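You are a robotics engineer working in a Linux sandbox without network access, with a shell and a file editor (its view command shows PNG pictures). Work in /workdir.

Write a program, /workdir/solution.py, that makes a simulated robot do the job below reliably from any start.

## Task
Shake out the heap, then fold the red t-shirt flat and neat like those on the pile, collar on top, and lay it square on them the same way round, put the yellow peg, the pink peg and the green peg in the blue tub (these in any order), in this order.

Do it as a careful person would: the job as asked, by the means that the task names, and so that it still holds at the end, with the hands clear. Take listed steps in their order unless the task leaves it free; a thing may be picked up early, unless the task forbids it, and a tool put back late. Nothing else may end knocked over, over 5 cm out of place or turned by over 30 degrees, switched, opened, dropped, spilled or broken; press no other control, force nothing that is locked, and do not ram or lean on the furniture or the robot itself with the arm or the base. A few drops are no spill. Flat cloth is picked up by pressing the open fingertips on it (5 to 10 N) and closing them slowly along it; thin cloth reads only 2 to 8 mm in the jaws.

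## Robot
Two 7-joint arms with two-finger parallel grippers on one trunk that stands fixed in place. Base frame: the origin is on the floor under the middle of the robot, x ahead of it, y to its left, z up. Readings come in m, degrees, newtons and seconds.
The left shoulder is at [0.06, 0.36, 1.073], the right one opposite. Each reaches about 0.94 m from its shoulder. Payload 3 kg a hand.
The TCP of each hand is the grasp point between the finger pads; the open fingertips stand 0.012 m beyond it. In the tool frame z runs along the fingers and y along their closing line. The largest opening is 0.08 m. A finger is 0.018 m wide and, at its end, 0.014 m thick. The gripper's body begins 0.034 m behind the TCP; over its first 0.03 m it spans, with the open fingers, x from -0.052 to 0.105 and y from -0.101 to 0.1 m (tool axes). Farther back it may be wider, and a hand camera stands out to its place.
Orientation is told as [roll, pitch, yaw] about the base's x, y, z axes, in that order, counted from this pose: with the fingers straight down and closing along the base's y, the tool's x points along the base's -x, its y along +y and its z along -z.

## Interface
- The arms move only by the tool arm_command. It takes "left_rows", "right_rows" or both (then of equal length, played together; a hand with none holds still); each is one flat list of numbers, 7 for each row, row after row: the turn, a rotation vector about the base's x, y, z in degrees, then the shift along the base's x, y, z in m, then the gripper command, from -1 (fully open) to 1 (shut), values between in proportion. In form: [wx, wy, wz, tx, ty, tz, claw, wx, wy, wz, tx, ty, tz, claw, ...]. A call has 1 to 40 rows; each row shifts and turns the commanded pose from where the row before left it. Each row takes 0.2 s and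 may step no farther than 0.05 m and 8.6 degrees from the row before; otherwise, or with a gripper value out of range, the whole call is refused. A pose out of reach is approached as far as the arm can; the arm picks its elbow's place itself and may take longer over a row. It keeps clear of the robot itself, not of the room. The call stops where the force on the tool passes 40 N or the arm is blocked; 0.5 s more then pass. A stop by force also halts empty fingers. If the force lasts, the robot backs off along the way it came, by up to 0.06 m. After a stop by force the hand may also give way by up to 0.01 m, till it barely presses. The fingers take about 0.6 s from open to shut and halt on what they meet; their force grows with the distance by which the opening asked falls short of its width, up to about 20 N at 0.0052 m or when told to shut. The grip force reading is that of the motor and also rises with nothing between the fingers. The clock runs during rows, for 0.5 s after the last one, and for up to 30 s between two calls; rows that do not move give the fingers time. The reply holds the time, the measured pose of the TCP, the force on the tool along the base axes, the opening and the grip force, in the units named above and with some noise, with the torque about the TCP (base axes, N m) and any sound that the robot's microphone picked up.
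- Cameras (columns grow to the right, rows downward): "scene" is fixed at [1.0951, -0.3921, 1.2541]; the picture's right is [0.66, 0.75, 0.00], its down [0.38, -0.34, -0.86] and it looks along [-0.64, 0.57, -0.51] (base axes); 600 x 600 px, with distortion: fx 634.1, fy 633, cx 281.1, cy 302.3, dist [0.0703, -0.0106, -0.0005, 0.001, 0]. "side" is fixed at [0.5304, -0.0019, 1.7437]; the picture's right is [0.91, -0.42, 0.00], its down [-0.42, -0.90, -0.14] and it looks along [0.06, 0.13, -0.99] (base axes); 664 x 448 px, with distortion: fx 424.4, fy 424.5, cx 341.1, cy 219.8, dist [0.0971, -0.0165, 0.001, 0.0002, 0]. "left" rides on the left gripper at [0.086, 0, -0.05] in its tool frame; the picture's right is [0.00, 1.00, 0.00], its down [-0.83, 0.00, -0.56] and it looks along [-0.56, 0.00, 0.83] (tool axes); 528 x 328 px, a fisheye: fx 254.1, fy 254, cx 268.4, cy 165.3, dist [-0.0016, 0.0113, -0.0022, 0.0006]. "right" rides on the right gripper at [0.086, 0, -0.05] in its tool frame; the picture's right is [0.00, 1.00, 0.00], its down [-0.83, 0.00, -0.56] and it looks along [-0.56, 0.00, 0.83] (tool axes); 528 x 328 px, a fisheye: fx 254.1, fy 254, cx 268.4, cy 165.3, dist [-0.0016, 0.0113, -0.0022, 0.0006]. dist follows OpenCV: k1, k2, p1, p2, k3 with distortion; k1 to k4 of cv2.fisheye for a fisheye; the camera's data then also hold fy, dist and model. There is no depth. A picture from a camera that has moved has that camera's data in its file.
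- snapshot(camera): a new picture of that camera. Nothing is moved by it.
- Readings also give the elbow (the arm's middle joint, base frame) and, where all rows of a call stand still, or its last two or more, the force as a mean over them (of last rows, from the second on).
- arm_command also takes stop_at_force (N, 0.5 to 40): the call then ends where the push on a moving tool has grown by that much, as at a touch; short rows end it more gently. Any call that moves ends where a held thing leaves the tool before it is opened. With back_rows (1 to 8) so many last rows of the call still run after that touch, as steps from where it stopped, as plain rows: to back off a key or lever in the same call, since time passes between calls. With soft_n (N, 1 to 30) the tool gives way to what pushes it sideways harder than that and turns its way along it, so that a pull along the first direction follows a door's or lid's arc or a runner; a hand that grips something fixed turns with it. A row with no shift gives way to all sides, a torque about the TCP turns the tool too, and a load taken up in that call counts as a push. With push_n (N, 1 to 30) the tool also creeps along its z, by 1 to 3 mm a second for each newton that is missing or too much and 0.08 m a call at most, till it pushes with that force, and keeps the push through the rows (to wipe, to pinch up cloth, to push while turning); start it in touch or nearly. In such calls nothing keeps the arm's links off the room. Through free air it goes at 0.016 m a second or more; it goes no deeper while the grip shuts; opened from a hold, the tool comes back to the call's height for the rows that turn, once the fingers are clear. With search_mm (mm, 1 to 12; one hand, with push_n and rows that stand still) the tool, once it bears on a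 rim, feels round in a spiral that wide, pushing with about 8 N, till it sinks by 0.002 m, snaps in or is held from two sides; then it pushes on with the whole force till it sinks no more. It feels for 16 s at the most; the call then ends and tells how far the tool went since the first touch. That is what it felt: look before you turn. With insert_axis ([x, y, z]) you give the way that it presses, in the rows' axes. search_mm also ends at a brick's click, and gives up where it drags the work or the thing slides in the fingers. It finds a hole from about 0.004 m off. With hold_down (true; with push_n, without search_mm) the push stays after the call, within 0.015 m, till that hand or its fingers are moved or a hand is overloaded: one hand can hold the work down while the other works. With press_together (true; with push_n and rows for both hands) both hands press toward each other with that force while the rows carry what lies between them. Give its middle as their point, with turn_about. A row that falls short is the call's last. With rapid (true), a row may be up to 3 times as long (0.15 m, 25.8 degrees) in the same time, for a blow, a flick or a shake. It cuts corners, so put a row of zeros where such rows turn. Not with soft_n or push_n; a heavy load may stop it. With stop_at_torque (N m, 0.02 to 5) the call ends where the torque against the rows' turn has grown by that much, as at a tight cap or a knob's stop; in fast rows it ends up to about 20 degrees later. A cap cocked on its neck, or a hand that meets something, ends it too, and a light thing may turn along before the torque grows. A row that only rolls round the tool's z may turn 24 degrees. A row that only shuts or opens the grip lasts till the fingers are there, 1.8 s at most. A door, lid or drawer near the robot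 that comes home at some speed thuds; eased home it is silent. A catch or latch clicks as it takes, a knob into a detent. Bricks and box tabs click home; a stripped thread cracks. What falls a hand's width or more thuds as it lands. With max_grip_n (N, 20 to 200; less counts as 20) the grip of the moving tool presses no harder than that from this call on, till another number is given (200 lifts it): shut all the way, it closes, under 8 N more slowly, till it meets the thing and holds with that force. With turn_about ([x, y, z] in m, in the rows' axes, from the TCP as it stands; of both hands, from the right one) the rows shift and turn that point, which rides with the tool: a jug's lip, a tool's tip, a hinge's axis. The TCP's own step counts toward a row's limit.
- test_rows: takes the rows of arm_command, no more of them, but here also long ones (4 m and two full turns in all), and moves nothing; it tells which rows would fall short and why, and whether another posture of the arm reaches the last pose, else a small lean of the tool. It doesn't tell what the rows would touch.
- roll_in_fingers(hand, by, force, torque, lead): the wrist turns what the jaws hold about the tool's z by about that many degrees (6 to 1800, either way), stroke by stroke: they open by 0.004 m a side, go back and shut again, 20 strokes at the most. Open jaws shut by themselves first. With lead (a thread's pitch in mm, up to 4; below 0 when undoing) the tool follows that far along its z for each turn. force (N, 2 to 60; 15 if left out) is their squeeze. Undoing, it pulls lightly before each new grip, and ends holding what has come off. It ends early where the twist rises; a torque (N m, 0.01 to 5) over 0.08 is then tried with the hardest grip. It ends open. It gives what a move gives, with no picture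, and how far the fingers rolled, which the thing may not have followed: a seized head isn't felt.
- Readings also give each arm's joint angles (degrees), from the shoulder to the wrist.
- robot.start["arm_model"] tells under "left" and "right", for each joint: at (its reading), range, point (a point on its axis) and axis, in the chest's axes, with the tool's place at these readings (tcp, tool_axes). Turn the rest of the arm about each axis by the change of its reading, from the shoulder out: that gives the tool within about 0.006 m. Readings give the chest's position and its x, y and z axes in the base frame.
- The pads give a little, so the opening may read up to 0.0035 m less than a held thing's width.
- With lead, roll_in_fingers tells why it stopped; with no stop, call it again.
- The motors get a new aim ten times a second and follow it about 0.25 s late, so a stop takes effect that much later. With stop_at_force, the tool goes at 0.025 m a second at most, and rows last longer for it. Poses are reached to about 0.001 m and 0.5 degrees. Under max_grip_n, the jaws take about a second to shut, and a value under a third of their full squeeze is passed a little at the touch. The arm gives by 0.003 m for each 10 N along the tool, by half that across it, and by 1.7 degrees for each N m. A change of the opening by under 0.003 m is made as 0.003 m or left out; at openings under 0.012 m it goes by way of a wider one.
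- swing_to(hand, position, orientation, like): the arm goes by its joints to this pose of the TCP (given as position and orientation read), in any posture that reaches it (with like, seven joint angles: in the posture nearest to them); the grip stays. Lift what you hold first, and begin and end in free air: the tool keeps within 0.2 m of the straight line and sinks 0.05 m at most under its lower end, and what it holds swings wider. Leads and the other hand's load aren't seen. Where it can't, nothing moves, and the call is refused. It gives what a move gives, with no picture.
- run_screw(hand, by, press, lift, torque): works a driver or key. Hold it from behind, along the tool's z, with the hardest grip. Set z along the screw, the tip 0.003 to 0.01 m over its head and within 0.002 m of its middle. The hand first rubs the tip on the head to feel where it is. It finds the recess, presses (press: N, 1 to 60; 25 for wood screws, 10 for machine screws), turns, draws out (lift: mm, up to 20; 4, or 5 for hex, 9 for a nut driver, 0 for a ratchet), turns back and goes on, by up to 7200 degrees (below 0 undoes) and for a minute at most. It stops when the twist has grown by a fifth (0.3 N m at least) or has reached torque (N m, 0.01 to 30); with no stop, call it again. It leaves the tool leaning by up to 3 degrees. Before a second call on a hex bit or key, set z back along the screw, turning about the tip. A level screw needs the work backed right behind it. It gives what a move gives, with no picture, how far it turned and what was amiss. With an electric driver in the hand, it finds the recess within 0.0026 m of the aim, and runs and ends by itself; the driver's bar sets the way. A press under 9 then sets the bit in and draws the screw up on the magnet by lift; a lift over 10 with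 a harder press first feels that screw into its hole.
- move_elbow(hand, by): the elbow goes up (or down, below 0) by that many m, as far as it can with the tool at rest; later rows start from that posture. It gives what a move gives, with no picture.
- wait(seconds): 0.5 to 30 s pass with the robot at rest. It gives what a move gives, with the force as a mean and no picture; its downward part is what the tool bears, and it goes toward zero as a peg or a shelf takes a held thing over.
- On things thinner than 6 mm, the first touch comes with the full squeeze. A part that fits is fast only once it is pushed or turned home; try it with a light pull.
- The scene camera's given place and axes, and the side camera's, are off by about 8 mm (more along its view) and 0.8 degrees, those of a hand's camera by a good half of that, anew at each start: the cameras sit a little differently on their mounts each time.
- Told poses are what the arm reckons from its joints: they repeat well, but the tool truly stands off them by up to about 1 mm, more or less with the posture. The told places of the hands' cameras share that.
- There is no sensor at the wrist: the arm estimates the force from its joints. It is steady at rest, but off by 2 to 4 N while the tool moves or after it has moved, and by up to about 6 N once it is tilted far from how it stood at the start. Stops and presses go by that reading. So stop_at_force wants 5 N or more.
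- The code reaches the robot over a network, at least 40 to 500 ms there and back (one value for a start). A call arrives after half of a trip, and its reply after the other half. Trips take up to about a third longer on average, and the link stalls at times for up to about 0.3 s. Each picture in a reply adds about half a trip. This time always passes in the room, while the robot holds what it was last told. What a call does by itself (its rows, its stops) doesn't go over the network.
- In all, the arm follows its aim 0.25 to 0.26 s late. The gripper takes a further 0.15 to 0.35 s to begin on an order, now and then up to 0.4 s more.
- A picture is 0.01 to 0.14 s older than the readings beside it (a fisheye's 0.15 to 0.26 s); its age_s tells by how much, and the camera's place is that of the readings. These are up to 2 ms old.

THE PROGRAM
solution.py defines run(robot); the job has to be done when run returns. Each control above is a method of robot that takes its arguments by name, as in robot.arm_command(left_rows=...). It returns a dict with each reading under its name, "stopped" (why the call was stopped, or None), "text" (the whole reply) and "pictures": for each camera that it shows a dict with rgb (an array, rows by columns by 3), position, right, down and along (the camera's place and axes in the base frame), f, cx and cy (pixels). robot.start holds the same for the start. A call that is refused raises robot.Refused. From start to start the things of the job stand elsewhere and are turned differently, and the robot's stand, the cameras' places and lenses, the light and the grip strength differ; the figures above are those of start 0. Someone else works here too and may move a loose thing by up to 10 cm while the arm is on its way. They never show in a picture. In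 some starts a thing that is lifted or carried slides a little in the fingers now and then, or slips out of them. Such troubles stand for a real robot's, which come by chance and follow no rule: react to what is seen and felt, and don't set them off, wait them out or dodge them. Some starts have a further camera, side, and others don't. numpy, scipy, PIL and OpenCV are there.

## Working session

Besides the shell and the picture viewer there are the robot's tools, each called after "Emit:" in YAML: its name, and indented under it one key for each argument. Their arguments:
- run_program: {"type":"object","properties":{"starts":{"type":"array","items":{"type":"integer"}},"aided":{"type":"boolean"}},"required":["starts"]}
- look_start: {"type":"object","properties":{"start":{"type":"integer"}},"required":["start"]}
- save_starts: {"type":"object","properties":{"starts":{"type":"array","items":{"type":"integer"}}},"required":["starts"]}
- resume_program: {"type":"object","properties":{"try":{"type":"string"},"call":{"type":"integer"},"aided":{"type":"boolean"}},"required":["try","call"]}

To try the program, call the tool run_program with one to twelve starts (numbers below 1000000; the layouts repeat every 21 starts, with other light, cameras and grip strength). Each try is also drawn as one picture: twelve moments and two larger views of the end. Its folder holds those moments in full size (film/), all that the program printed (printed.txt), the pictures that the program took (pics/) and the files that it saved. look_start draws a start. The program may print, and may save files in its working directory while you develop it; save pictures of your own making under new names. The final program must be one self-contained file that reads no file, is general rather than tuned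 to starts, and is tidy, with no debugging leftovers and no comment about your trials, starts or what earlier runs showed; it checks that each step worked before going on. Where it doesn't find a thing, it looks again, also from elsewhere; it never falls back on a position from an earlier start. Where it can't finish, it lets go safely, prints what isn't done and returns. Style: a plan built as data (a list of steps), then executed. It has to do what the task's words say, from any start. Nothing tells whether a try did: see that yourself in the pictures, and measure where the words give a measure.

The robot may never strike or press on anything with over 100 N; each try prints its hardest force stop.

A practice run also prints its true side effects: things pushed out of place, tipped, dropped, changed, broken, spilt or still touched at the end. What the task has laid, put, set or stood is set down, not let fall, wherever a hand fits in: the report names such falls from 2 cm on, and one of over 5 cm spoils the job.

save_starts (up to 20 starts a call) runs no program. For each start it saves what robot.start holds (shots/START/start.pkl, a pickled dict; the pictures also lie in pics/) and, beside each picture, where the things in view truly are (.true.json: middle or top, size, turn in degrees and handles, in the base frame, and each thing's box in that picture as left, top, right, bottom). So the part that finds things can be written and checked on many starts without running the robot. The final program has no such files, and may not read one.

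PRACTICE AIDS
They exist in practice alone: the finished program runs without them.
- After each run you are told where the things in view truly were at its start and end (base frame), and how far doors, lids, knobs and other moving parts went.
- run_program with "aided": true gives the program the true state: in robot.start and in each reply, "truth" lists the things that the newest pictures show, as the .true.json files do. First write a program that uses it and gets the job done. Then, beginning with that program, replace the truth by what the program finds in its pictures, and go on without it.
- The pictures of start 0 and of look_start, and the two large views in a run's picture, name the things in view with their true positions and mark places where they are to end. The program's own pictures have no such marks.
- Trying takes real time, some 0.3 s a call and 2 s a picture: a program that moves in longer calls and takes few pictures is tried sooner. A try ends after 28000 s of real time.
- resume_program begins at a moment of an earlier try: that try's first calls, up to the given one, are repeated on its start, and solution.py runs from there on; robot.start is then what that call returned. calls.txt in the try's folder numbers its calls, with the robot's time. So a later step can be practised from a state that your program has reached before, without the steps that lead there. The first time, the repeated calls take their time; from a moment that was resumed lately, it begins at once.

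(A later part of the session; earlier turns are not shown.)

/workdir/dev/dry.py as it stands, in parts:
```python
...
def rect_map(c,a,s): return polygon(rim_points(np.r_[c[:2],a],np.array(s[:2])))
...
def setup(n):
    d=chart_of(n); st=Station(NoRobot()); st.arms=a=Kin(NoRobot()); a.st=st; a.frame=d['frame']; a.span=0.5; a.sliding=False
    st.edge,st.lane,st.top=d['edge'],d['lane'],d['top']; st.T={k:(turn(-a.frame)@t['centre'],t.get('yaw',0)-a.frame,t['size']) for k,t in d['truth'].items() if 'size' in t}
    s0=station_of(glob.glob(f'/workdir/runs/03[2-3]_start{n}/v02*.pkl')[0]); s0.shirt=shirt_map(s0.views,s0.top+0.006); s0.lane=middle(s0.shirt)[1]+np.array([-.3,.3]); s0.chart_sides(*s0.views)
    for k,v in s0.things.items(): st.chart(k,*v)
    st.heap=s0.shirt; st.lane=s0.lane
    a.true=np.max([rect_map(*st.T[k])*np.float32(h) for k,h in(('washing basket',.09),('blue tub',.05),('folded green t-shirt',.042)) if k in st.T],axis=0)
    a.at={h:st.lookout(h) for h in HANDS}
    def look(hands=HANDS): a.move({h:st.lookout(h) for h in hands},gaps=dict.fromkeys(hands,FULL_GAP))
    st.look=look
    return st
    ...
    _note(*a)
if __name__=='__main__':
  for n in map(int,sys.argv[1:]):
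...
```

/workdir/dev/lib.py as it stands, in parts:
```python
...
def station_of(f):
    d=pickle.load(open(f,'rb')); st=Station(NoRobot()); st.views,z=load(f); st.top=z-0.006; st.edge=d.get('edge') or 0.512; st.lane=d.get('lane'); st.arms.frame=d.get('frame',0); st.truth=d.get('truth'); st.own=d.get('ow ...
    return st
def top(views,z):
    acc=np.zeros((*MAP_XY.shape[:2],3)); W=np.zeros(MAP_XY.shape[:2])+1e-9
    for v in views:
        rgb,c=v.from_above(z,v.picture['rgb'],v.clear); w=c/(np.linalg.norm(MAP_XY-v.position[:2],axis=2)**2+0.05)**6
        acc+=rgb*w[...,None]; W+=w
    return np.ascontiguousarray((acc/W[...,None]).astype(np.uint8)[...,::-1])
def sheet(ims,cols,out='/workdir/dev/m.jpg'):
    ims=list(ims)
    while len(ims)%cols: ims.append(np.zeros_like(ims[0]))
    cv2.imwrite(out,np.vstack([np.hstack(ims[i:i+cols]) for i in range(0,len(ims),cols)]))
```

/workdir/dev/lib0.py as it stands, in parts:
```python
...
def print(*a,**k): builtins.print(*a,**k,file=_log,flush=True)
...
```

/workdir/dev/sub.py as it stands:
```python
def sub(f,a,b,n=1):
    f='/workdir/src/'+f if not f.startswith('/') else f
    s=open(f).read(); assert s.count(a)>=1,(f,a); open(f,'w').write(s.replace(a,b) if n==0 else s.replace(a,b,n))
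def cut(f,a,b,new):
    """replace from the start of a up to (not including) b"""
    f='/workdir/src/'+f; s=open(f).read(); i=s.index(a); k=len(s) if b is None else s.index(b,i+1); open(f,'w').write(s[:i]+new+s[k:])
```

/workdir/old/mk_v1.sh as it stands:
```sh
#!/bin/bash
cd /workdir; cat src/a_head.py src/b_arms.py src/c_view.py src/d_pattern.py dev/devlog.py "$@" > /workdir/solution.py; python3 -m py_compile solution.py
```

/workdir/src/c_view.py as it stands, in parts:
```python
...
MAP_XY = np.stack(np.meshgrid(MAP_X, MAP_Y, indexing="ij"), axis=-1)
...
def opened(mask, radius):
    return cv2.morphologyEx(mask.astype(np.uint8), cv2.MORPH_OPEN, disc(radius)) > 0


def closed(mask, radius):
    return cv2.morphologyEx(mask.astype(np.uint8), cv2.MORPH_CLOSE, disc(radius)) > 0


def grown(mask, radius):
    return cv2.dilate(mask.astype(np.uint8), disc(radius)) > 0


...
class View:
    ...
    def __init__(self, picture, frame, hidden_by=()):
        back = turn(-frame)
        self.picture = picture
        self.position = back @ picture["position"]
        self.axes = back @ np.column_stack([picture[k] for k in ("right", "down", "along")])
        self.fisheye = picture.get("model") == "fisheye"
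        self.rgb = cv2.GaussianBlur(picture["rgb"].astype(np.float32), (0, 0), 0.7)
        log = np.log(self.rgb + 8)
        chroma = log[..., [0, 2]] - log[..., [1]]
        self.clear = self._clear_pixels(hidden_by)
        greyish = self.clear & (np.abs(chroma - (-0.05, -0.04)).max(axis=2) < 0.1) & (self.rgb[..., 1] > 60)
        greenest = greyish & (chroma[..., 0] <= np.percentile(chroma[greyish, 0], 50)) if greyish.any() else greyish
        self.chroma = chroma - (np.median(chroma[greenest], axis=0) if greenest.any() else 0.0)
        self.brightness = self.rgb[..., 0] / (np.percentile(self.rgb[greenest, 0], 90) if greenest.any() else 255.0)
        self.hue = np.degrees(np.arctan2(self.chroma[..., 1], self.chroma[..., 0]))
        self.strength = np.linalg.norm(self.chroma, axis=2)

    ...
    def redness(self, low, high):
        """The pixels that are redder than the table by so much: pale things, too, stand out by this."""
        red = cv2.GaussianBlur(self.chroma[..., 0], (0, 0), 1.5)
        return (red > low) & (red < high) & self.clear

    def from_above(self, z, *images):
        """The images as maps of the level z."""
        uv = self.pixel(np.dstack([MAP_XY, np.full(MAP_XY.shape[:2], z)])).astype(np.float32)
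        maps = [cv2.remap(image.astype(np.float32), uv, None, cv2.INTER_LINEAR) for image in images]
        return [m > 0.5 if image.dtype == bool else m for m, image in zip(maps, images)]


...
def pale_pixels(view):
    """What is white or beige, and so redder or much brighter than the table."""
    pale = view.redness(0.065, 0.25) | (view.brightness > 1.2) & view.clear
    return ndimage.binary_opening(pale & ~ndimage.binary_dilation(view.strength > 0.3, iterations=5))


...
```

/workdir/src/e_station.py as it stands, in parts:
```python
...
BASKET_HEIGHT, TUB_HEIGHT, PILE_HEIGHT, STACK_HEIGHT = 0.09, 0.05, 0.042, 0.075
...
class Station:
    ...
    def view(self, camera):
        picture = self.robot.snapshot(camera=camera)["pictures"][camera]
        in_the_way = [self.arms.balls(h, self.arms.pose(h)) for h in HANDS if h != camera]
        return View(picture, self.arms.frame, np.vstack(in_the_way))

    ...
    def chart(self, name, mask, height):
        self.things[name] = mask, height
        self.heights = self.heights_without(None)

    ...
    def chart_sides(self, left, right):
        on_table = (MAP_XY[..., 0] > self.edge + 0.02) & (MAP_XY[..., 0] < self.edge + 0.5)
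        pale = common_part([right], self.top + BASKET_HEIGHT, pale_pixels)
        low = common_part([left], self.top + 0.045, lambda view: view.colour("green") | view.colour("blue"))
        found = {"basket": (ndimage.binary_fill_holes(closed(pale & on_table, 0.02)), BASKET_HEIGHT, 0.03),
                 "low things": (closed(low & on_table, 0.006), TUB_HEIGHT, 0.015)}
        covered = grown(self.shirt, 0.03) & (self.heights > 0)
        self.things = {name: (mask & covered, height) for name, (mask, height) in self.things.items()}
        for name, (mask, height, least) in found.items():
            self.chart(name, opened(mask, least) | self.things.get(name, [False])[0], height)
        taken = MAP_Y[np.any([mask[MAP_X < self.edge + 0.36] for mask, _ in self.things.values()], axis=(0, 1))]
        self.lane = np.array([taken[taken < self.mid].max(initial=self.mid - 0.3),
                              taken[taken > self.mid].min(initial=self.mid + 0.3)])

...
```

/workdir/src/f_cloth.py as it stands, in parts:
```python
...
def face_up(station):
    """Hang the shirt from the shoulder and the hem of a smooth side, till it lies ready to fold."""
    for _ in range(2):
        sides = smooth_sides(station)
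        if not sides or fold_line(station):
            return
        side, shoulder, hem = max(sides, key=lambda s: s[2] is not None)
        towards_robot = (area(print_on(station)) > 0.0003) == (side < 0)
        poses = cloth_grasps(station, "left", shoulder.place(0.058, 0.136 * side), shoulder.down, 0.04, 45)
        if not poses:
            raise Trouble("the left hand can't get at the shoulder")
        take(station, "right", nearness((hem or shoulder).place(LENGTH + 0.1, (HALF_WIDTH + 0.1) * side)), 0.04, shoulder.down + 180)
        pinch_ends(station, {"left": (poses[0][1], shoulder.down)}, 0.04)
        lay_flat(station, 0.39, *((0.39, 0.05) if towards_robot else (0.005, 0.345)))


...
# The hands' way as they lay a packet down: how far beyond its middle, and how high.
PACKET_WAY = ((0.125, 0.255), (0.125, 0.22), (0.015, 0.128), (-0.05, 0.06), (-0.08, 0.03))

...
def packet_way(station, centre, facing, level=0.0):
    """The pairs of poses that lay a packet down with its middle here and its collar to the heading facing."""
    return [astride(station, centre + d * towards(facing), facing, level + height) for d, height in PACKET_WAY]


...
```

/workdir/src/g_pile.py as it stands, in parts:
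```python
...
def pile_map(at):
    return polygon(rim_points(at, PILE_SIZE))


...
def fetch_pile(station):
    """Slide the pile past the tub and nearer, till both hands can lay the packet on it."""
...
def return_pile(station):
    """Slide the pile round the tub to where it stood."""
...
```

```bash
cd /workdir && sed -i "s/if 'size' in t}/if 'size' in t and 'centre' in t}/" dev/dry.py && time V=TAKE,LAY,FOLD,"PACKET PLACE" python3 dev/dry.py 0 5 15 2>&1 | cut -c1-260
```

```text
0 lane [-0.366  0.096] edge 0.521 top 0.741 frame -0.8
       TAKE right [ 0.556 -0.013  0.753 18.155  0.     0.   ] 378.1549260770696 [0.538 0.   ]
       LAY -0.15499999999999936 0.30800000000000005 [-0.366  0.096]
    TROUBLE face_up the left hand can't get at the shoulder
       FOLD 1 {'left': (array([   0.783,    0.07 ,    0.753, -101.059,    5.844,    9.047]), np.float64(-86.05933603217554)), 'right': (array([  0.809,  -0.298,   0.753, -85.889,   0.   ,   0.   ]), np.float64(94.11077041561366))} [ 0.691 -0.115]
       FOLD -1 {'left': (array([  0.655,   0.059,   0.753, -92.414,   0.421,   9.991]), np.float64(-92.41355507978255)), 'right': (array([  0.638,  -0.31 ,   0.753, -77.379,   2.185,  -9.758]), np.float64(87.62065835967034))} [ 0.691 -0.115]
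       PACKET PLACE [ 0.659 -0.211]
    ! ['fold_in_half', 'lay_packet', 'carry'] {'hit right': ((-0.004), 3, ((0.63), (-0.26), (0.82), (90.0), (-0.0), (16.0)))}
5 lane [-0.248  0.196] edge 0.521 top 0.740 frame 0.0
       TAKE right [ 0.551  0.096  0.752 18.139  0.     0.   ] 378.13875985414506 [0.534 0.11 ]
       LAY -0.0559999999999993 0.30799999999999994 [-0.248  0.196]
       TAKE right [  0.842  -0.186   0.752 -70.573   7.098  -8.1  ] 94.42686760904823 [ 0.862 -0.194]
       LAY -0.025999999999999274 0.348 [-0.248  0.196]
       FOLD 1 {'left': (array([  0.76 ,   0.166,   0.752, -93.192,   0.   ,  -0.   ]), np.float64(-93.19164026967881)), 'right': (array([  0.741,  -0.203,   0.752, -78.303,   2.027,  -9.792]), np.float64(86.69742349061792))} [ 0.706 -0.016]
       FOLD -1 {'left': (array([  0.686,   0.175,   0.752, -74.145,  -2.732,   9.62 ]), np.float64(-89.14487005743608)), 'right': (array([  0.692,  -0.194,   0.752, -73.677,   0.   ,   0.   ]), np.float64(91.3231448055021))} [ 0.706 -0.016]
       PACKET PLACE [ 0.659 -0.103]
15 lane [-0.178  0.232] edge 0.515 top 0.740 frame 0.0
       TAKE right [ 0.545  0.169  0.752 18.098  9.505  3.106] 378.09756839133104 [0.528 0.184]
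    ! ['take', 'pinch_ends', 'pinch'] {'room': ((-0.006), 0, (1.0))}
       LAY 0.007000000000000811 0.308 [-0.178  0.232]
       TAKE right [  0.812  -0.125   0.752 -73.243   9.02  -16.082] 91.75694649284819 [ 0.832 -0.134]
       LAY 0.022000000000000797 0.348 [-0.178  0.232]
       FOLD 1 {'left': (array([  0.75 ,   0.221,   0.752, -85.58 ,   3.217,  10.279]), np.float64(-85.57978008937548)), 'right': (array([  0.777,  -0.138,   0.752, -70.88 ,   5.896, -17.007]), np.float64(94.12000924266206))} [0.685 0.027]
       FOLD -1 {'left': (array([   0.686,    0.208,    0.752, -101.835,    2.051,    9.787]), np.float64(-86.83488408091715)), 'right': (array([  0.703,  -0.15 ,   0.752, -72.124,   3.07 ,  -9.517]), np.float64(92.8757396398553))} [0.685 0.027]
       PACKET PLACE [ 0.653 -0.063]
real	0m16.303s
user	0m16.276s
sys	0m0.255s
```

```bash
cd /workdir && python3 - <<'EOF'
exec(open('/workdir/dev/sub.py').read())
sub('f_cloth.py','shoulder.down, 0.04, 45)','shoulder.down, 0.04, 90)')
sub('f_cloth.py','(0.015, 0.128), (-0.05, 0.06), (-0.08, 0.03))','(0.015, 0.128), (-0.02, 0.091), (-0.05, 0.06), (-0.065, 0.045), (-0.08, 0.03))')
EOF
(V="PACKET PLACE" python3 dev/dry.py 0 1 2 3 4 5 6 7 8 10 > /tmp/a.txt 2>&1 &  V="PACKET PLACE" python3 dev/dry.py 11 12 13 14 15 17 18 19 20 > /tmp/b.txt 2>&1; wait); cat /tmp/a.txt /tmp/b.txt | cut -c1-200
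```

```text
0 lane [-0.366  0.096] edge 0.521 top 0.741 frame -0.8
       PACKET PLACE [ 0.659 -0.211]
    ! ['fold_in_half', 'lay_packet', 'carry'] {'hit right': ((-0.006), 4, ((0.63), (-0.26), (0.82), (90.0), (-0.0), (16.0)))}
1 lane [-0.332  0.132] edge 0.515 top 0.740 frame 0.2
       PACKET PLACE [ 0.653 -0.157]
2 lane [-0.398  0.136] edge 0.519 top 0.740 frame 0.0
       PACKET PLACE [ 0.657 -0.224]
3 lane [-0.348  0.184] edge 0.513 top 0.740 frame 0.0
       PACKET PLACE [ 0.651 -0.176]
4 lane [-0.33   0.168] edge 0.517 top 0.740 frame 0.0
       PACKET PLACE [ 0.655 -0.162]
5 lane [-0.248  0.196] edge 0.521 top 0.740 frame 0.0
       PACKET PLACE [ 0.659 -0.103]
6 lane [-0.368  0.138] edge 0.515 top 0.741 frame 0.8
       PACKET PLACE [ 0.653 -0.192]
7 lane [-0.314  0.224] edge 0.519 top 0.740 frame -0.2
       PACKET PLACE [ 0.657 -0.136]
8 lane [-0.298  0.204] edge 0.517 top 0.740 frame 0.0
       PACKET PLACE [ 0.655 -0.136]
10 lane [-0.232  0.24 ] edge 0.517 top 0.740 frame 0.0
    ! ['take', 'pinch_ends', 'pinch'] {'room': ((-0.01), 1, (0.16666666666666666))}
       PACKET PLACE [ 0.655 -0.107]
11 lane [-0.376  0.116] edge 0.521 top 0.741 frame -0.2
       PACKET PLACE [ 0.659 -0.204]
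12 lane [-0.342  0.126] edge 0.511 top 0.740 frame -0.5
       PACKET PLACE [ 0.649 -0.167]
13 lane [-0.307  0.222] edge 0.511 top 0.740 frame 0.0
       PACKET PLACE [ 0.649 -0.138]
14 lane [-0.35   0.156] edge 0.515 top 0.740 frame 0.0
       PACKET PLACE [ 0.653 -0.204]
15 lane [-0.178  0.232] edge 0.515 top 0.740 frame 0.0
    ! ['take', 'pinch_ends', 'pinch'] {'room': ((-0.006), 0, (1.0))}
       PACKET PLACE [ 0.653 -0.063]
17 lane [-0.274  0.238] edge 0.517 top 0.740 frame 0.0
       PACKET PLACE [ 0.655 -0.125]
18 lane [-0.352  0.112] edge 0.511 top 0.740 frame 0.0
       PACKET PLACE [ 0.649 -0.177]
19 lane [-0.314  0.266] edge 0.517 top 0.740 frame 0.8
    ! ['attempt', 'fold_sides', 'carry'] {'hit right': ((-0.026), 7, ((0.67), (-0.22), (0.77), (65.0), (0.0), (0.0)))}
    ! ['attempt', 'fold_sides', 'release'] {'hit right': ((-0.009), 0, ((0.67), (-0.22), (0.79), (65.0), (0.0), (0.0)))}
       PACKET PLACE [ 0.655 -0.125]
20 lane [-0.38   0.146] edge 0.517 top 0.740 frame 0.5
       PACKET PLACE [ 0.655 -0.214]
```

```bash
cd /workdir && cat > dev/t_chart2.py <<'EOF'
exec(open('/workdir/dev/dry.py').read().split("if __name__")[0])
ims=[]
for n in map(int,sys.argv[1:]):
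    st=setup(n); s0=station_of(glob.glob(f'/workdir/runs/03[2-3]_start{n}/v02*.pkl')[0])
    im=top(s0.views,st.top+0.09)
    for m,h in st.things.values(): cv2.drawContours(im,cv2.findContours(m.astype(np.uint8),cv2.RETR_LIST,cv2.CHAIN_APPROX_NONE)[0],-1,(0,200,255),1)
    cv2.drawContours(im,cv2.findContours((st.arms.true>0).astype(np.uint8),cv2.RETR_LIST,cv2.CHAIN_APPROX_NONE)[0],-1,(255,0,255),1)
    im=np.ascontiguousarray(im[95:370,90:620][::-1,::-1]); cv2.putText(im,f'{n} {st.lane}',(2,14),0,0.5,(0,255,255),1); ims.append(cv2.resize(im,None,fx=.9,fy=.9))
sheet(ims,4)
EOF
python3 dev/t_chart2.py 0 1 2 3 4 5 6 7 8 10 11 12 13 14 15 17 18 19 20 && echo ok
```

```text
ok
```

View /workdir/dev/m.jpg

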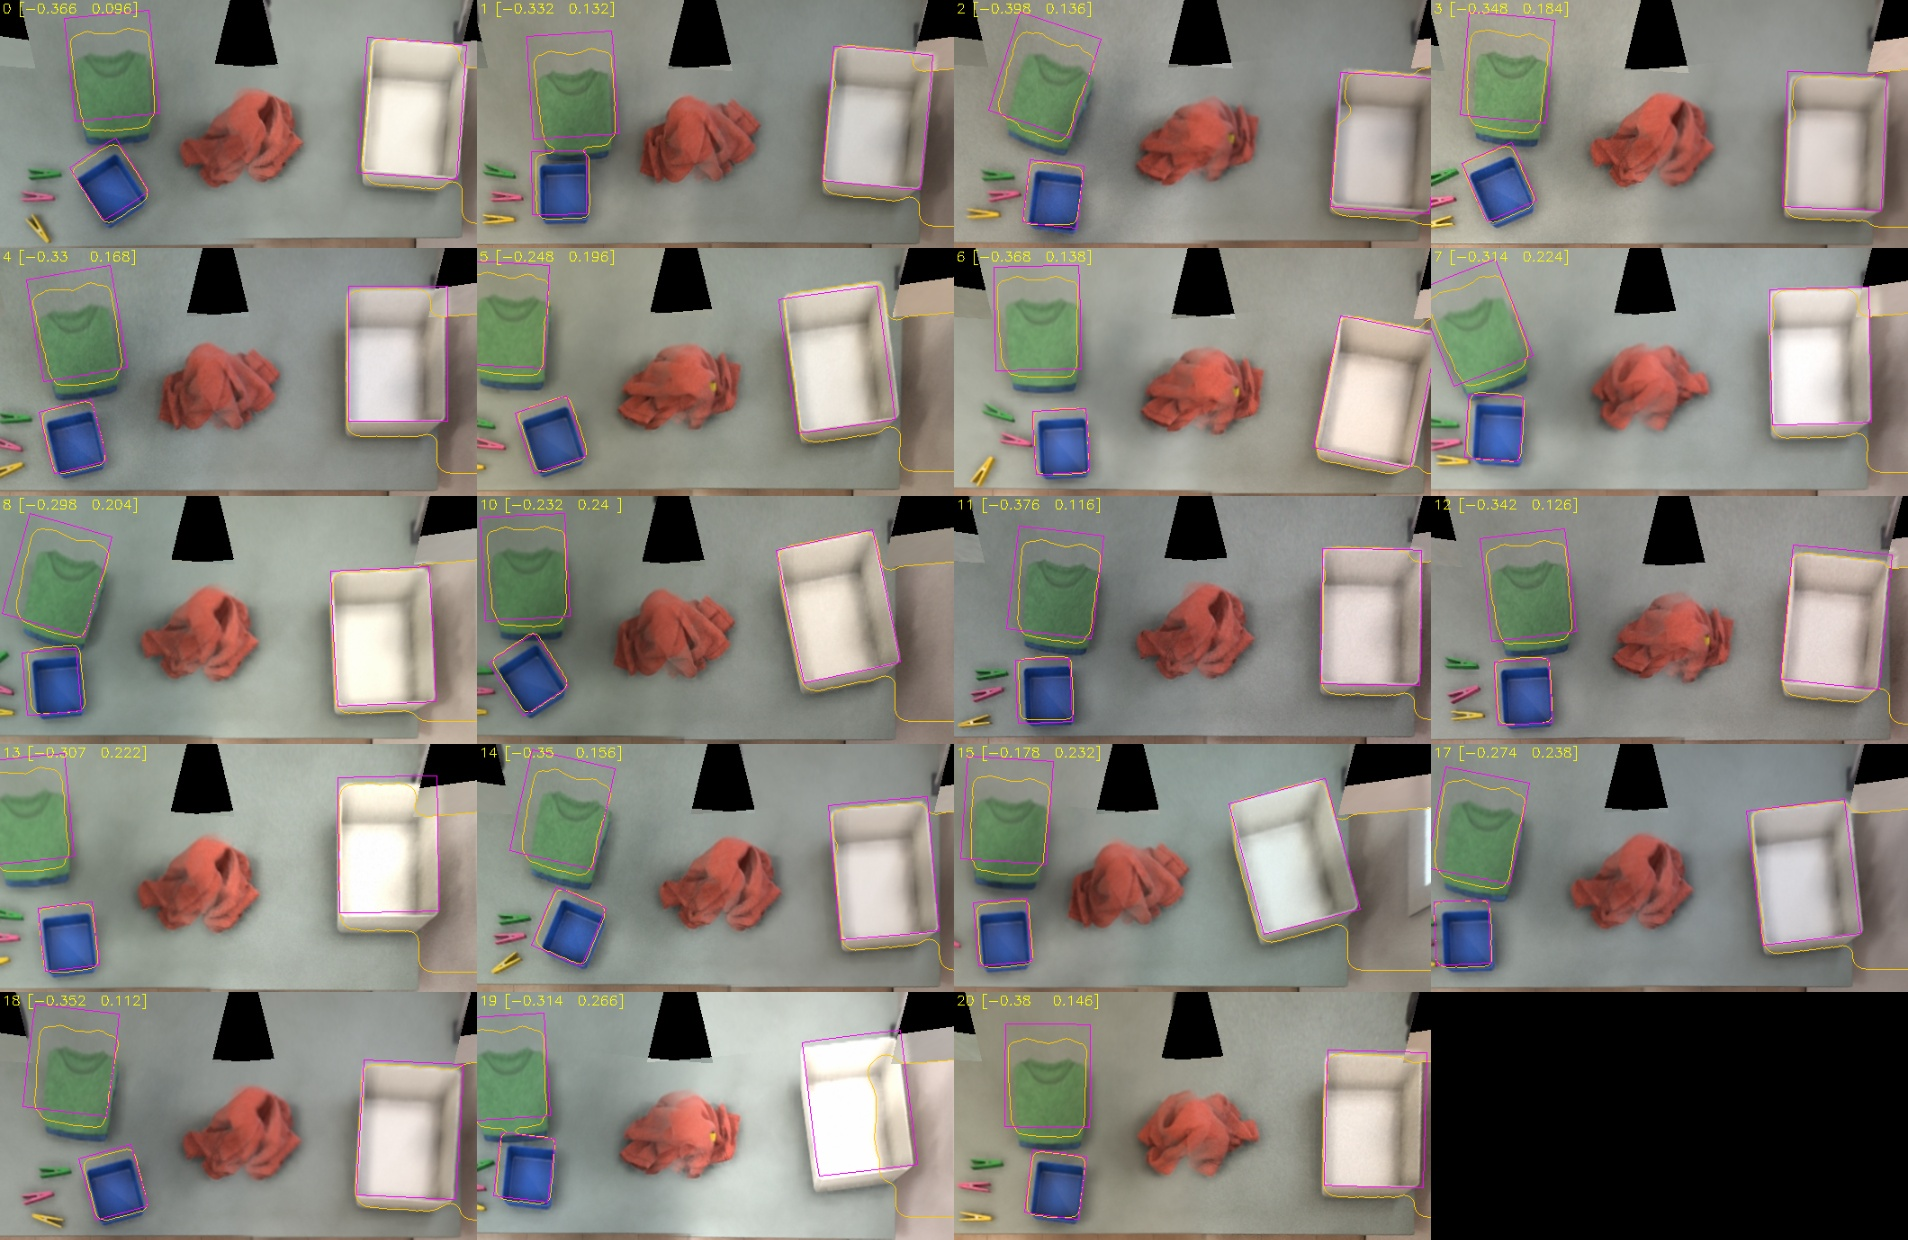

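```bash
cd /workdir && cat > /tmp/t.py <<'EOF'
exec(open('/workdir/dev/dry.py').read().split("if __name__")[0])
for n in [k for k in range(21) if k not in (9,16)]:
    st=setup(n); s0=station_of(glob.glob(f'/workdir/runs/03[2-3]_start{n}/v02*.pkl')[0]); v=s0.views[1]
    R,c,b,ch=v.from_above(st.top+0.09,v.rgb[...,0],v.clear,v.brightness,v.chroma[...,0]); B=opened(st.arms.true>0.08,0.01)&c; B=ndimage.binary_erosion(B,iterations=4)
    T=c&~grown(st.arms.true>0,0.04)&~grown(st.heap,0.06)&(MAP_XY[...,0]>0.56)&(MAP_XY[...,0]<1.0)&(MAP_XY[...,1]>st.lane[0]-0.1)&(MAP_XY[...,1]<st.mid)
    print(n,'table R',np.percentile(R[T],(5,50,99)).round(),'b',np.percentile(b[T],(50,99)).round(2),'ch',np.percentile(ch[T],(50,99)).round(3),'| basket R',np.percentile(R[B],(2,25,50,90)).round(),'b',np.percentile(b[B],(2,50)).round(2),'ch',np.percentile(ch[B],(2,25,50)).round(3))
EOF
python3 /tmp/t.py
```

```text
0 table R [129. 153. 162.] b [0.97 1.03] ch [0.002 0.02 ] | basket R [146. 190. 222. 251.] b [0.92 1.41] ch [0.057 0.066 0.077]
1 table R [112. 130. 136.] b [0.98 1.02] ch [-0.001  0.03 ] | basket R [115. 153. 183. 211.] b [0.86 1.38] ch [0.033 0.046 0.059]
2 table R [127. 136. 143.] b [0.97 1.02] ch [-0.003  0.022] | basket R [102. 141. 172. 209.] b [0.73 1.23] ch [0.029 0.049 0.063]
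3 table R [132. 144. 152.] b [0.96 1.01] ch [0.001 0.021] | basket R [124. 161. 191. 221.] b [0.83 1.27] ch [0.051 0.061 0.073]
4 table R [121. 142. 149.] b [0.97 1.02] ch [0.002 0.031] | basket R [127. 169. 200. 232.] b [0.87 1.37] ch [0.036 0.05  0.063]
5 table R [128. 147. 155.] b [0.96 1.02] ch [0.004 0.027] | basket R [135. 182. 213. 241.] b [0.89 1.4 ] ch [0.041 0.053 0.063]
6 table R [146. 158. 165.] b [0.96 1.01] ch [0.002 0.039] | basket R [133. 183. 211. 252.] b [0.81 1.28] ch [0.048 0.057 0.068]
7 table R [132. 160. 169.] b [0.97 1.02] ch [0.003 0.056] | basket R [144. 192. 227. 254.] b [0.87 1.37] ch [0.037 0.052 0.067]
8 table R [152. 167. 176.] b [0.96 1.01] ch [0.002 0.016] | basket R [149. 189. 221. 255.] b [0.86 1.27] ch [0.04  0.062 0.078]
10 table R [119. 138. 150.] b [0.97 1.06] ch [0.005 0.038] | basket R [133. 178. 212. 244.] b [0.94 1.5 ] ch [0.072 0.08  0.086]
11 table R [118. 142. 151.] b [0.96 1.02] ch [0.005 0.03 ] | basket R [128. 166. 198. 231.] b [0.87 1.34] ch [0.064 0.073 0.08 ]
12 table R [120. 147. 156.] b [0.96 1.02] ch [0.005 0.18 ] | basket R [139. 176. 203. 231.] b [0.91 1.33] ch [0.025 0.054 0.069]
13 table R [143. 176. 184.] b [0.98 1.03] ch [0.003 0.033] | basket R [160. 212. 250. 255.] b [0.89 1.4 ] ch [0.031 0.043 0.07 ]
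14 table R [127. 146. 153.] b [0.96 1.  ] ch [0.004 0.045] | basket R [133. 170. 201. 232.] b [0.88 1.32] ch [0.046 0.059 0.072]
15 table R [121. 141. 149.] b [0.96 1.02] ch [-0.     0.029] | basket R [116. 170. 203. 228.] b [0.79 1.39] ch [0.033 0.047 0.062]
17 table R [121. 133. 140.] b [0.96 1.  ] ch [-0.     0.021] | basket R [122. 160. 187. 214.] b [0.87 1.34] ch [0.049 0.055 0.068]
18 table R [137. 151. 158.] b [0.97 1.02] ch [0.001 0.023] | basket R [134. 177. 206. 244.] b [0.87 1.33] ch [0.05  0.062 0.074]
19 table R [167. 204. 213.] b [0.96 1.  ] ch [0.002 0.022] | basket R [184. 237. 255. 255.] b [0.86 1.19] ch [0.027 0.035 0.035]
20 table R [129. 155. 165.] b [0.96 1.02] ch [0.003 0.077] | basket R [136. 176. 210. 242.] b [0.84 1.3 ] ch [0.049 0.059 0.074]
```

```bash
cd /workdir && python3 - <<'EOF'
exec(open('/workdir/dev/sub.py').read())
sub('c_view.py','(np.percentile(self.rgb[greenest, 0], 90) if greenest.any() else 255.0)','min(np.percentile(self.rgb[greenest, 0], 90) if greenest.any() else 255, 225)')
sub('c_view.py','view.redness(0.065, 0.25) | (view.brightness > 1.2)','view.redness(0.055, 0.25) | (view.brightness > 1.12)')
sub('e_station.py','closed(pale & on_table, 0.02)), BASKET_HEIGHT, 0.03)','closed(pale & on_table, 0.03)), BASKET_HEIGHT, 0.02)')
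EOF
python3 dev/t_chart2.py 0 2 3 6 7 12 19 20 && echo ok
```

```text
ok
```

View /workdir/dev/m.jpg

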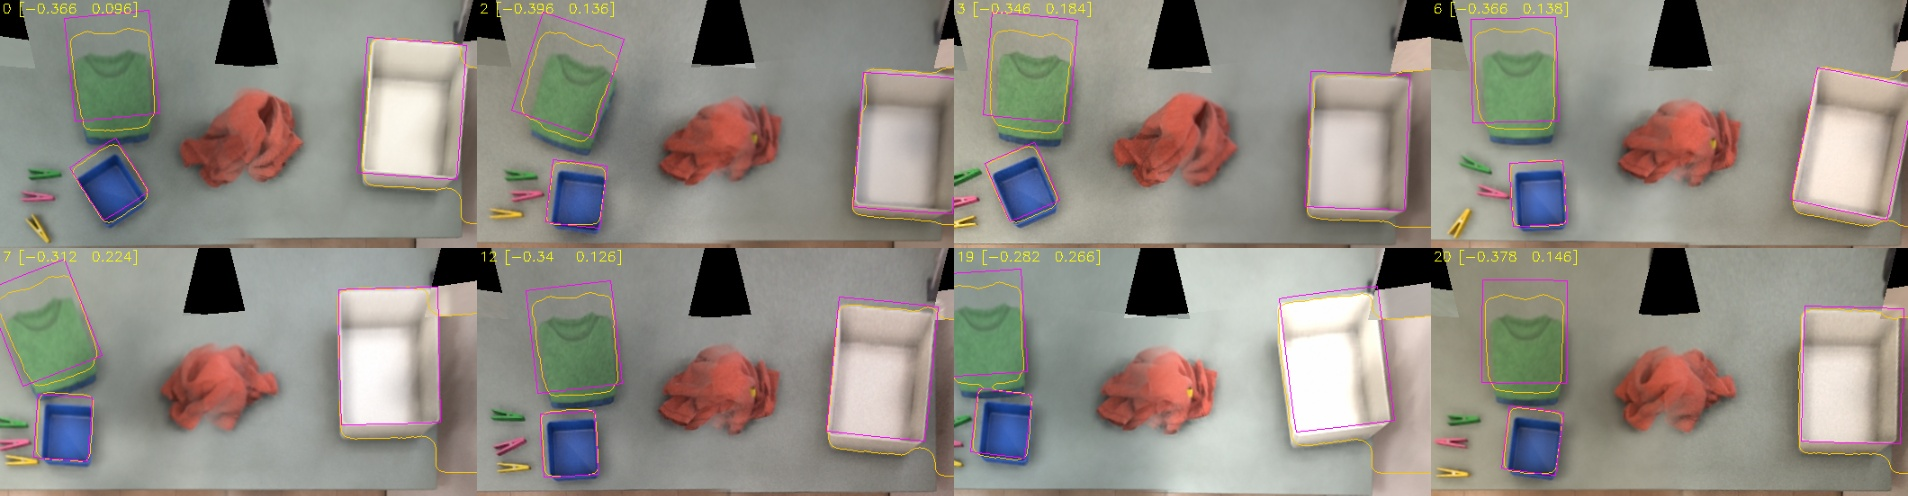

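```bash
cd /workdir && python3 - <<'EOF'
exec(open('/workdir/dev/sub.py').read())
sub('e_station.py','closed(pale & on_table, 0.03)), BASKET_HEIGHT, 0.02)','closed(pale & on_table, 0.03)), BASKET_HEIGHT + 0.008, 0.02)')
EOF
cat > dev/dryp.py <<'EOF'
exec(open('/workdir/dev/dry.py').read().split("if __name__")[0])
rng=np.random.default_rng(int(os.environ.get('SEED',1)))
def find_pile(st,near):
    st.chart('pile',pile_map(st.pile),STACK_HEIGHT if st.under_shirt is not None else PILE_HEIGHT); return st.pile
def slide(st,side,hand,poses,goal):
    err=np.r_[rng.normal(0,0.004,2),rng.normal(0,1.5)]
    st.log.append(f'{side}{hand[0]}({goal[0]:.2f},{goal[1]:.2f},{goal[2]:.0f})'); st.pile=goal+err; find_pile(st,None)
def packet_place(st):
    first = max(min(st.lane[1] - 0.125, 0.11) - 0.235, st.lane[0] + 0.115)
    for y in np.arange(first,st.mid+0.01,0.01):
        place=np.array([st.edge+0.138,y])
        if None not in packet_way(st,place,0.0): return place
def ready(n):
    st=setup(n); st.log=[]; st.things.pop('low things'); place=packet_place(st)
    st.chart('tub',rect_map(*st.T['blue tub']),0.05); st.chart('pegs',np.any([rect_map(*v) for k,v in st.T.items() if k.endswith('peg')],axis=0),0.018)
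    c,a,_=st.T['folded green t-shirt']; st.pile=np.r_[c[:2],a+90]; st.shirt=rect_map(place,0,[0.226,0.2]); st.look=lambda:None
    return st
if __name__=='__main__':
  for n in map(int,sys.argv[1:]):
    st=ready(n); t0=time.time(); home=st.pile
    try:
        fetch_pile(st); st.log.append('|')
        st.under_shirt=np.zeros(3); find_pile(st,None); return_pile(st); r='ok'
    except Trouble as e: r='TROUBLE '+str(e)
    print(n,home.round(2),*st.log,'off',(st.pile-home).round(3),r,'%.0fs'%(time.time()-t0),flush=True)
EOF
cat > dev/tp.sh <<'EOF'
cd /workdir; (python3 dev/dryp.py 0 1 2 3 4 5 6 7 8 10 > /tmp/a.txt 2>&1 &  python3 dev/dryp.py 11 12 13 14 15 17 18 19 20 > /tmp/b.txt 2>&1; wait); cat /tmp/a.txt /tmp/b.txt | cut -c1-330
EOF
time bash dev/tp.sh
```

```text
0 [0.89 0.19 5.75] -90l(0.91,0.07,7) 180l(0.86,0.07,7) -90l(0.86,0.04,7) 180l(0.77,0.03,8) | 0l(0.82,0.04,14) 90r(0.81,0.07,14) 0l(0.92,0.11,21) off [ 0.026 -0.085 14.972] TROUBLE the pile is not back in its place 15s
1 [0.85 0.23 3.75] -90l(0.84,0.06,-10) 180l(0.78,0.08,-9) | 0l(0.81,0.06,-9) 90r(0.82,0.11,-15) 90r(0.84,0.16,-14) 90l(0.87,0.22,-12) off [  0.014  -0.012 -15.234] ok 18s
2 [  0.87   0.24 -18.  ] 180l(0.83,0.25,-18) -90l(0.80,0.13,-14) -90l(0.78,0.07,-10) | 90r(0.83,0.19,-31) 90l(0.87,0.25,-33) off [ -0.011   0.015 -15.417] ok 17s
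3 [ 0.89  0.27 -5.  ] -90l(0.88,0.10,-3) 180l(0.75,0.10,-1) | 0l(0.84,0.09,-6) 90r(0.85,0.17,-19) 90l(0.88,0.27,-20) off [ -0.003  -0.001 -17.459] ok 14s
4 [ 0.87  0.27 10.  ] -90l(0.89,0.12,2) 180l(0.80,0.12,1) -90l(0.79,0.05,-8) | 90r(0.83,0.16,-28) 90l(0.87,0.27,-8) off [ -0.003  -0.001 -20.081] ok 15s
5 [ 0.89  0.38 -3.  ] 180l(0.86,0.38,-3) -90l(0.82,0.16,-19) -90l(0.80,0.11,-24) | 90l(0.89,0.38,-13) off [ -0.001   0.006 -12.938] ok 14s
6 [0.88 0.25 1.25] 180l(0.85,0.25,1) -90l(0.83,0.04,-10) 180l(0.79,0.05,-9) | 90r(0.83,0.21,-24) 90l(0.86,0.28,-14) off [ -0.017   0.023 -16.209] ok 21s
7 [ 0.87  0.34 21.25] -90l(0.93,0.19,20) 180l(0.85,0.15,21) 180l(0.71,0.10,20) | 0l(0.83,0.16,32) 0l(0.94,0.21,33) off [ 0.069 -0.119 10.246] TROUBLE the pile is not back in its place 13s
8 [  0.86   0.31 -16.  ] -90l(0.86,0.28,-14) -90l(0.79,0.11,-22) | 90l(0.86,0.31,-18) off [-0.002 -0.    -2.594] ok 10s
10 [0.88 0.33 3.  ] -90l(0.88,0.12,-5) -90l(0.87,0.11,-6) 180l(0.75,0.12,-8) | 0l(0.83,0.11,-6) 90r(0.85,0.18,-14) 90l(0.88,0.33,-6) off [  0.002  -0.005 -11.017] ok 15s
11 [ 0.85  0.21 -6.75] -90l(0.82,0.05,-10) 180l(0.78,0.06,-10) | 0l(0.82,0.06,-2) 90r(0.85,0.21,-20) off [ -0.001  -0.004 -12.643] ok 13s
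12 [0.84 0.22 6.5 ] -90l(0.83,0.04,-10) 180l(0.79,0.05,-11) | 90r(0.81,0.14,-19) 90l(0.83,0.22,-8) off [ -0.01    0.007 -13.386] ok 13s
13 [0.89 0.38 6.  ] 180l(0.85,0.37,6) -90l(0.80,0.09,-22) | 90l(0.88,0.38,-11) off [ -0.005  -0.008 -17.285] ok 11s
14 [  0.89   0.25 -13.  ] 180l(0.85,0.26,-13) -90l(0.80,0.09,-27) | 90l(0.89,0.26,-28) off [ -0.007   0.005 -16.103] ok 9s
15 [ 0.89  0.32 -4.  ] 180l(0.86,0.32,-4) -90l(0.85,0.14,-6) 180l(0.73,0.15,-7) | 0l(0.82,0.15,-4) 90l(0.85,0.28,-22) 90l(0.87,0.34,-19) off [ -0.022   0.011 -15.462] ok 26s
17 [  0.86   0.34 -11.  ] -90l(0.80,0.07,-16) | 90l(0.86,0.34,-10) off [-0.003  0.001  0.184] ok 8s
18 [ 0.89  0.28 -7.  ] 180l(0.87,0.28,-7) -90l(0.85,0.12,-8) -90l(0.84,0.02,-6) 180l(0.80,0.03,-6) | 90r(0.83,0.13,-22) 90l(0.89,0.28,-17) off [  0.001  -0.004 -12.196] ok 16s
19 [0.87 0.38 3.25] -90l(0.85,0.09,-10) 180l(0.76,0.12,-11) | 0l(0.81,0.10,-18) 90l(0.87,0.38,-4) off [ -0.      0.01  -10.931] ok 13s
20 [ 0.85  0.23 -0.5 ] -90l(0.83,0.01,-10) 180l(0.77,0.02,-12) | 0l(0.79,0.01,-10) 90r(0.81,0.12,-18) 90l(0.85,0.23,-16) off [  0.005  -0.001 -16.059] ok 17s
real	2m41.569s
user	4m49.469s
sys	0m1.056s
```

```bash
cd /workdir && grep -hE "^(SLIDE|PILE|PUSH|PULL|STACKED)" runs/02[1-9]_start19/log.txt | cut -c1-250 | head -40; cat dev/pile2.py | head -60
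```

```text
PILE = np.array([0.229, 0.189]); PILE_H = 0.042

def over(j, xy, tag):
    arms = j.arms
    arms.move({'left': arms.leaning('left', np.asarray(xy) - (0.11, 0), j.table + 0.38, 0)}, gaps={'left': FULL_GAP}, rest=1)
    v = j.view('left'); cv2.imwrite(f'v9{tag}.jpg', v.picture['rgb'][..., ::-1])
    note(tag, [(k[7:11], t.get('centre'), t.get('yaw') + 90) for k, t in j.robot.truth.items() if 'folded' in k], j.robot.truth['blue tub']['centre'])
    return v

def pile_pose(j, xy, tag):
    v = over(j, xy, tag)
    m = largest(opened(common_part([v], j.table + 0.036, lambda v: v.colour('green')), 0.02))
    c, s, a = rect(m, 0); c = c + towards(a) * 0.008; note('pile', c, s, a)
    return np.r_[c, a]

def against(j, hand, at, side, offset, lean, flip, back=0.0):
    """side: inward normal relative to the pile's heading"""
    n = at[2] + side; u, t = towards(n), towards(n + 90)
    depth = PILE[0 if side == 0 else 1] / 2 + 0.009 + 0.012 * np.sin(np.radians(lean)) + back
    xy = at[:2] - u * depth + t * offset
    yaw = wrap(n + 180 * flip, j.arms.bearing(hand, xy) - SIDE[hand] * 45)
    roll = 5 * np.sign(t @ towards(j.arms.bearing(hand, xy))) * (side != 0)
    return pose(xy, j.table + 0.006 + TIP + 0.009 * np.sin(np.radians(lean)) + 0.054 * abs(np.sin(np.radians(roll))), yaw, u * lean + t * roll)

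def shove(j, start, goal, side, lean):
    arms = j.arms; way = goal[:2] - start[:2]
    mean = (start + goal) / 2; u, t = towards(mean[2] + side), towards(mean[2] + side + 90)
    ideal = -PILE[0 if side == 0 else 1] / 2 * (way @ t) / (way @ u) - 0.012 * (goal[2] - start[2]) / 57.3 / np.linalg.norm(way)
    found = []
    for hand in HANDS:
        for flip in (0, 1):
            for offset in np.arange(-0.06, 0.061, 0.005):
                path = [against(j, hand, start, side, offset, lean, flip, 0.02)] + [against(j, hand, start + (goal - start) * k, side, offset, lean, flip) for k in np.linspace(0, 1, 5)]
                if all(arms.reaches(hand, p) for p in path):
                    found.append((abs(offset - ideal) + 0.002 * (hand == 'right'), hand, offset, path))
    miss, hand, offset, path = min(found, key=lambda f: f[0]); note('shove', hand, start, goal, 'ideal', round(ideal, 3), 'offset', round(offset, 3))
    o = OTHER[hand]
    if hand == 'right': arms.move({'left': j.aside('left')})
    arms.move({hand: [shifted(path[0], dx=-0.03, dz=0.14), shifted(path[0], dz=0.07), path[0]]}, speed=(0.22, 0.2, 0.1), gaps={hand: FULL_GAP})
    end = path[-1] - np.r_[0.02 * towards(goal[2] + side), 0, 0, 0, 0]
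    arms.move({hand: path[1:] + [end, shifted(end, dx=-0.02, dz=0.12)]}, speed=[0.05] * 6 + [0.15])
    if hand == 'right': arms.move({'right': j.aside('right')})

def pull(j, at, way):
    arms = j.arms; u = towards(at[2])
    p = pose(at[:2] - u * (PILE[0] / 2 - 0.022), j.table + PILE_H + TIP - 0.008, at[2] - 90, u * 12)
    arms.move({'left': [shifted(p, dz=0.08), shifted(p, dz=0.002)]}, speed=(0.2, 0.1))
    arms.move({'left': [arms.pose('left')]}, rest=6, push_n=10)
    arms.move({'left': [shifted(arms.pose('left'), *way / 0.85)]}, speed=0.015, push_n=10)
    arms.move({'left': [shifted(arms.pose('left'), dz=0.1)]})
```

```bash
cd /workdir && grep -hE "^(shove|pile|[0-9a-z] \[)" runs/02[35679]_start19/log.txt | sed 's/np.float64//g' | cut -c1-220 | head -50
```

```text
0 [('folded green t-shirt', [0.867, 0.389, 0.771], -86.0), ('folded blue t-shirt', [0.871, 0.393, 0.75], -87.0)]
pile [0.857 0.387] [0.212 0.18 ] 5.19442892074585
1 [('folded green t-shirt', [0.869, 0.373, 0.771], -86.0), ('folded blue t-shirt', [0.873, 0.377, 0.75], -87.0)]
pile [0.86  0.371] [0.213 0.18 ] 5.194429397583008
2 [('folded green t-shirt', [0.87, 0.357, 0.771], -85.0), ('folded blue t-shirt', [0.874, 0.363, 0.75], -86.0)]
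pile [0.86  0.355] [0.212 0.18 ] 6.632514476776123
3 [('folded green t-shirt', [0.871, 0.332, 0.771], -84.0), ('folded blue t-shirt', [0.874, 0.339, 0.75], -85.0)]
pile [0.861 0.331] [0.213 0.18 ] 6.483074188232422
4 [('folded green t-shirt', [0.873, 0.303, 0.771], -83.0), ('folded blue t-shirt', [0.876, 0.31, 0.75], -85.0)]
pile [0.864 0.301] [0.212 0.179] 8.130102157592773
0 [('gree', [0.867, 0.389, 0.771], 4.0), ('blue', [0.871, 0.393, 0.75], 3.0)] [0.645, 0.342, 0.765]
pile [0.869 0.388] [0.216 0.181] 5.7105937004089355
shove left [0.869 0.388 5.711] [ 0.85  0.11 -8.  ] ideal 0.015 offset -0.015
1 [('gree', [0.869, 0.113, 0.771], -8.0), ('blue', [0.87, 0.107, 0.75], -9.0)] [0.645, 0.342, 0.765]
pile [0.87  0.111] [0.215 0.181] -6.340187072753906
2 [('gree', [0.765, 0.111, 0.771], -9.0), ('blue', [0.772, 0.105, 0.75], -11.0)] [0.645, 0.342, 0.765]
pile [0.767 0.109] [0.217 0.181] -7.1250152587890625
1 [('gree', [0.765, 0.111, 0.771], -9.0), ('blue', [0.772, 0.105, 0.75], -11.0)] [0.645, 0.342, 0.765]
```

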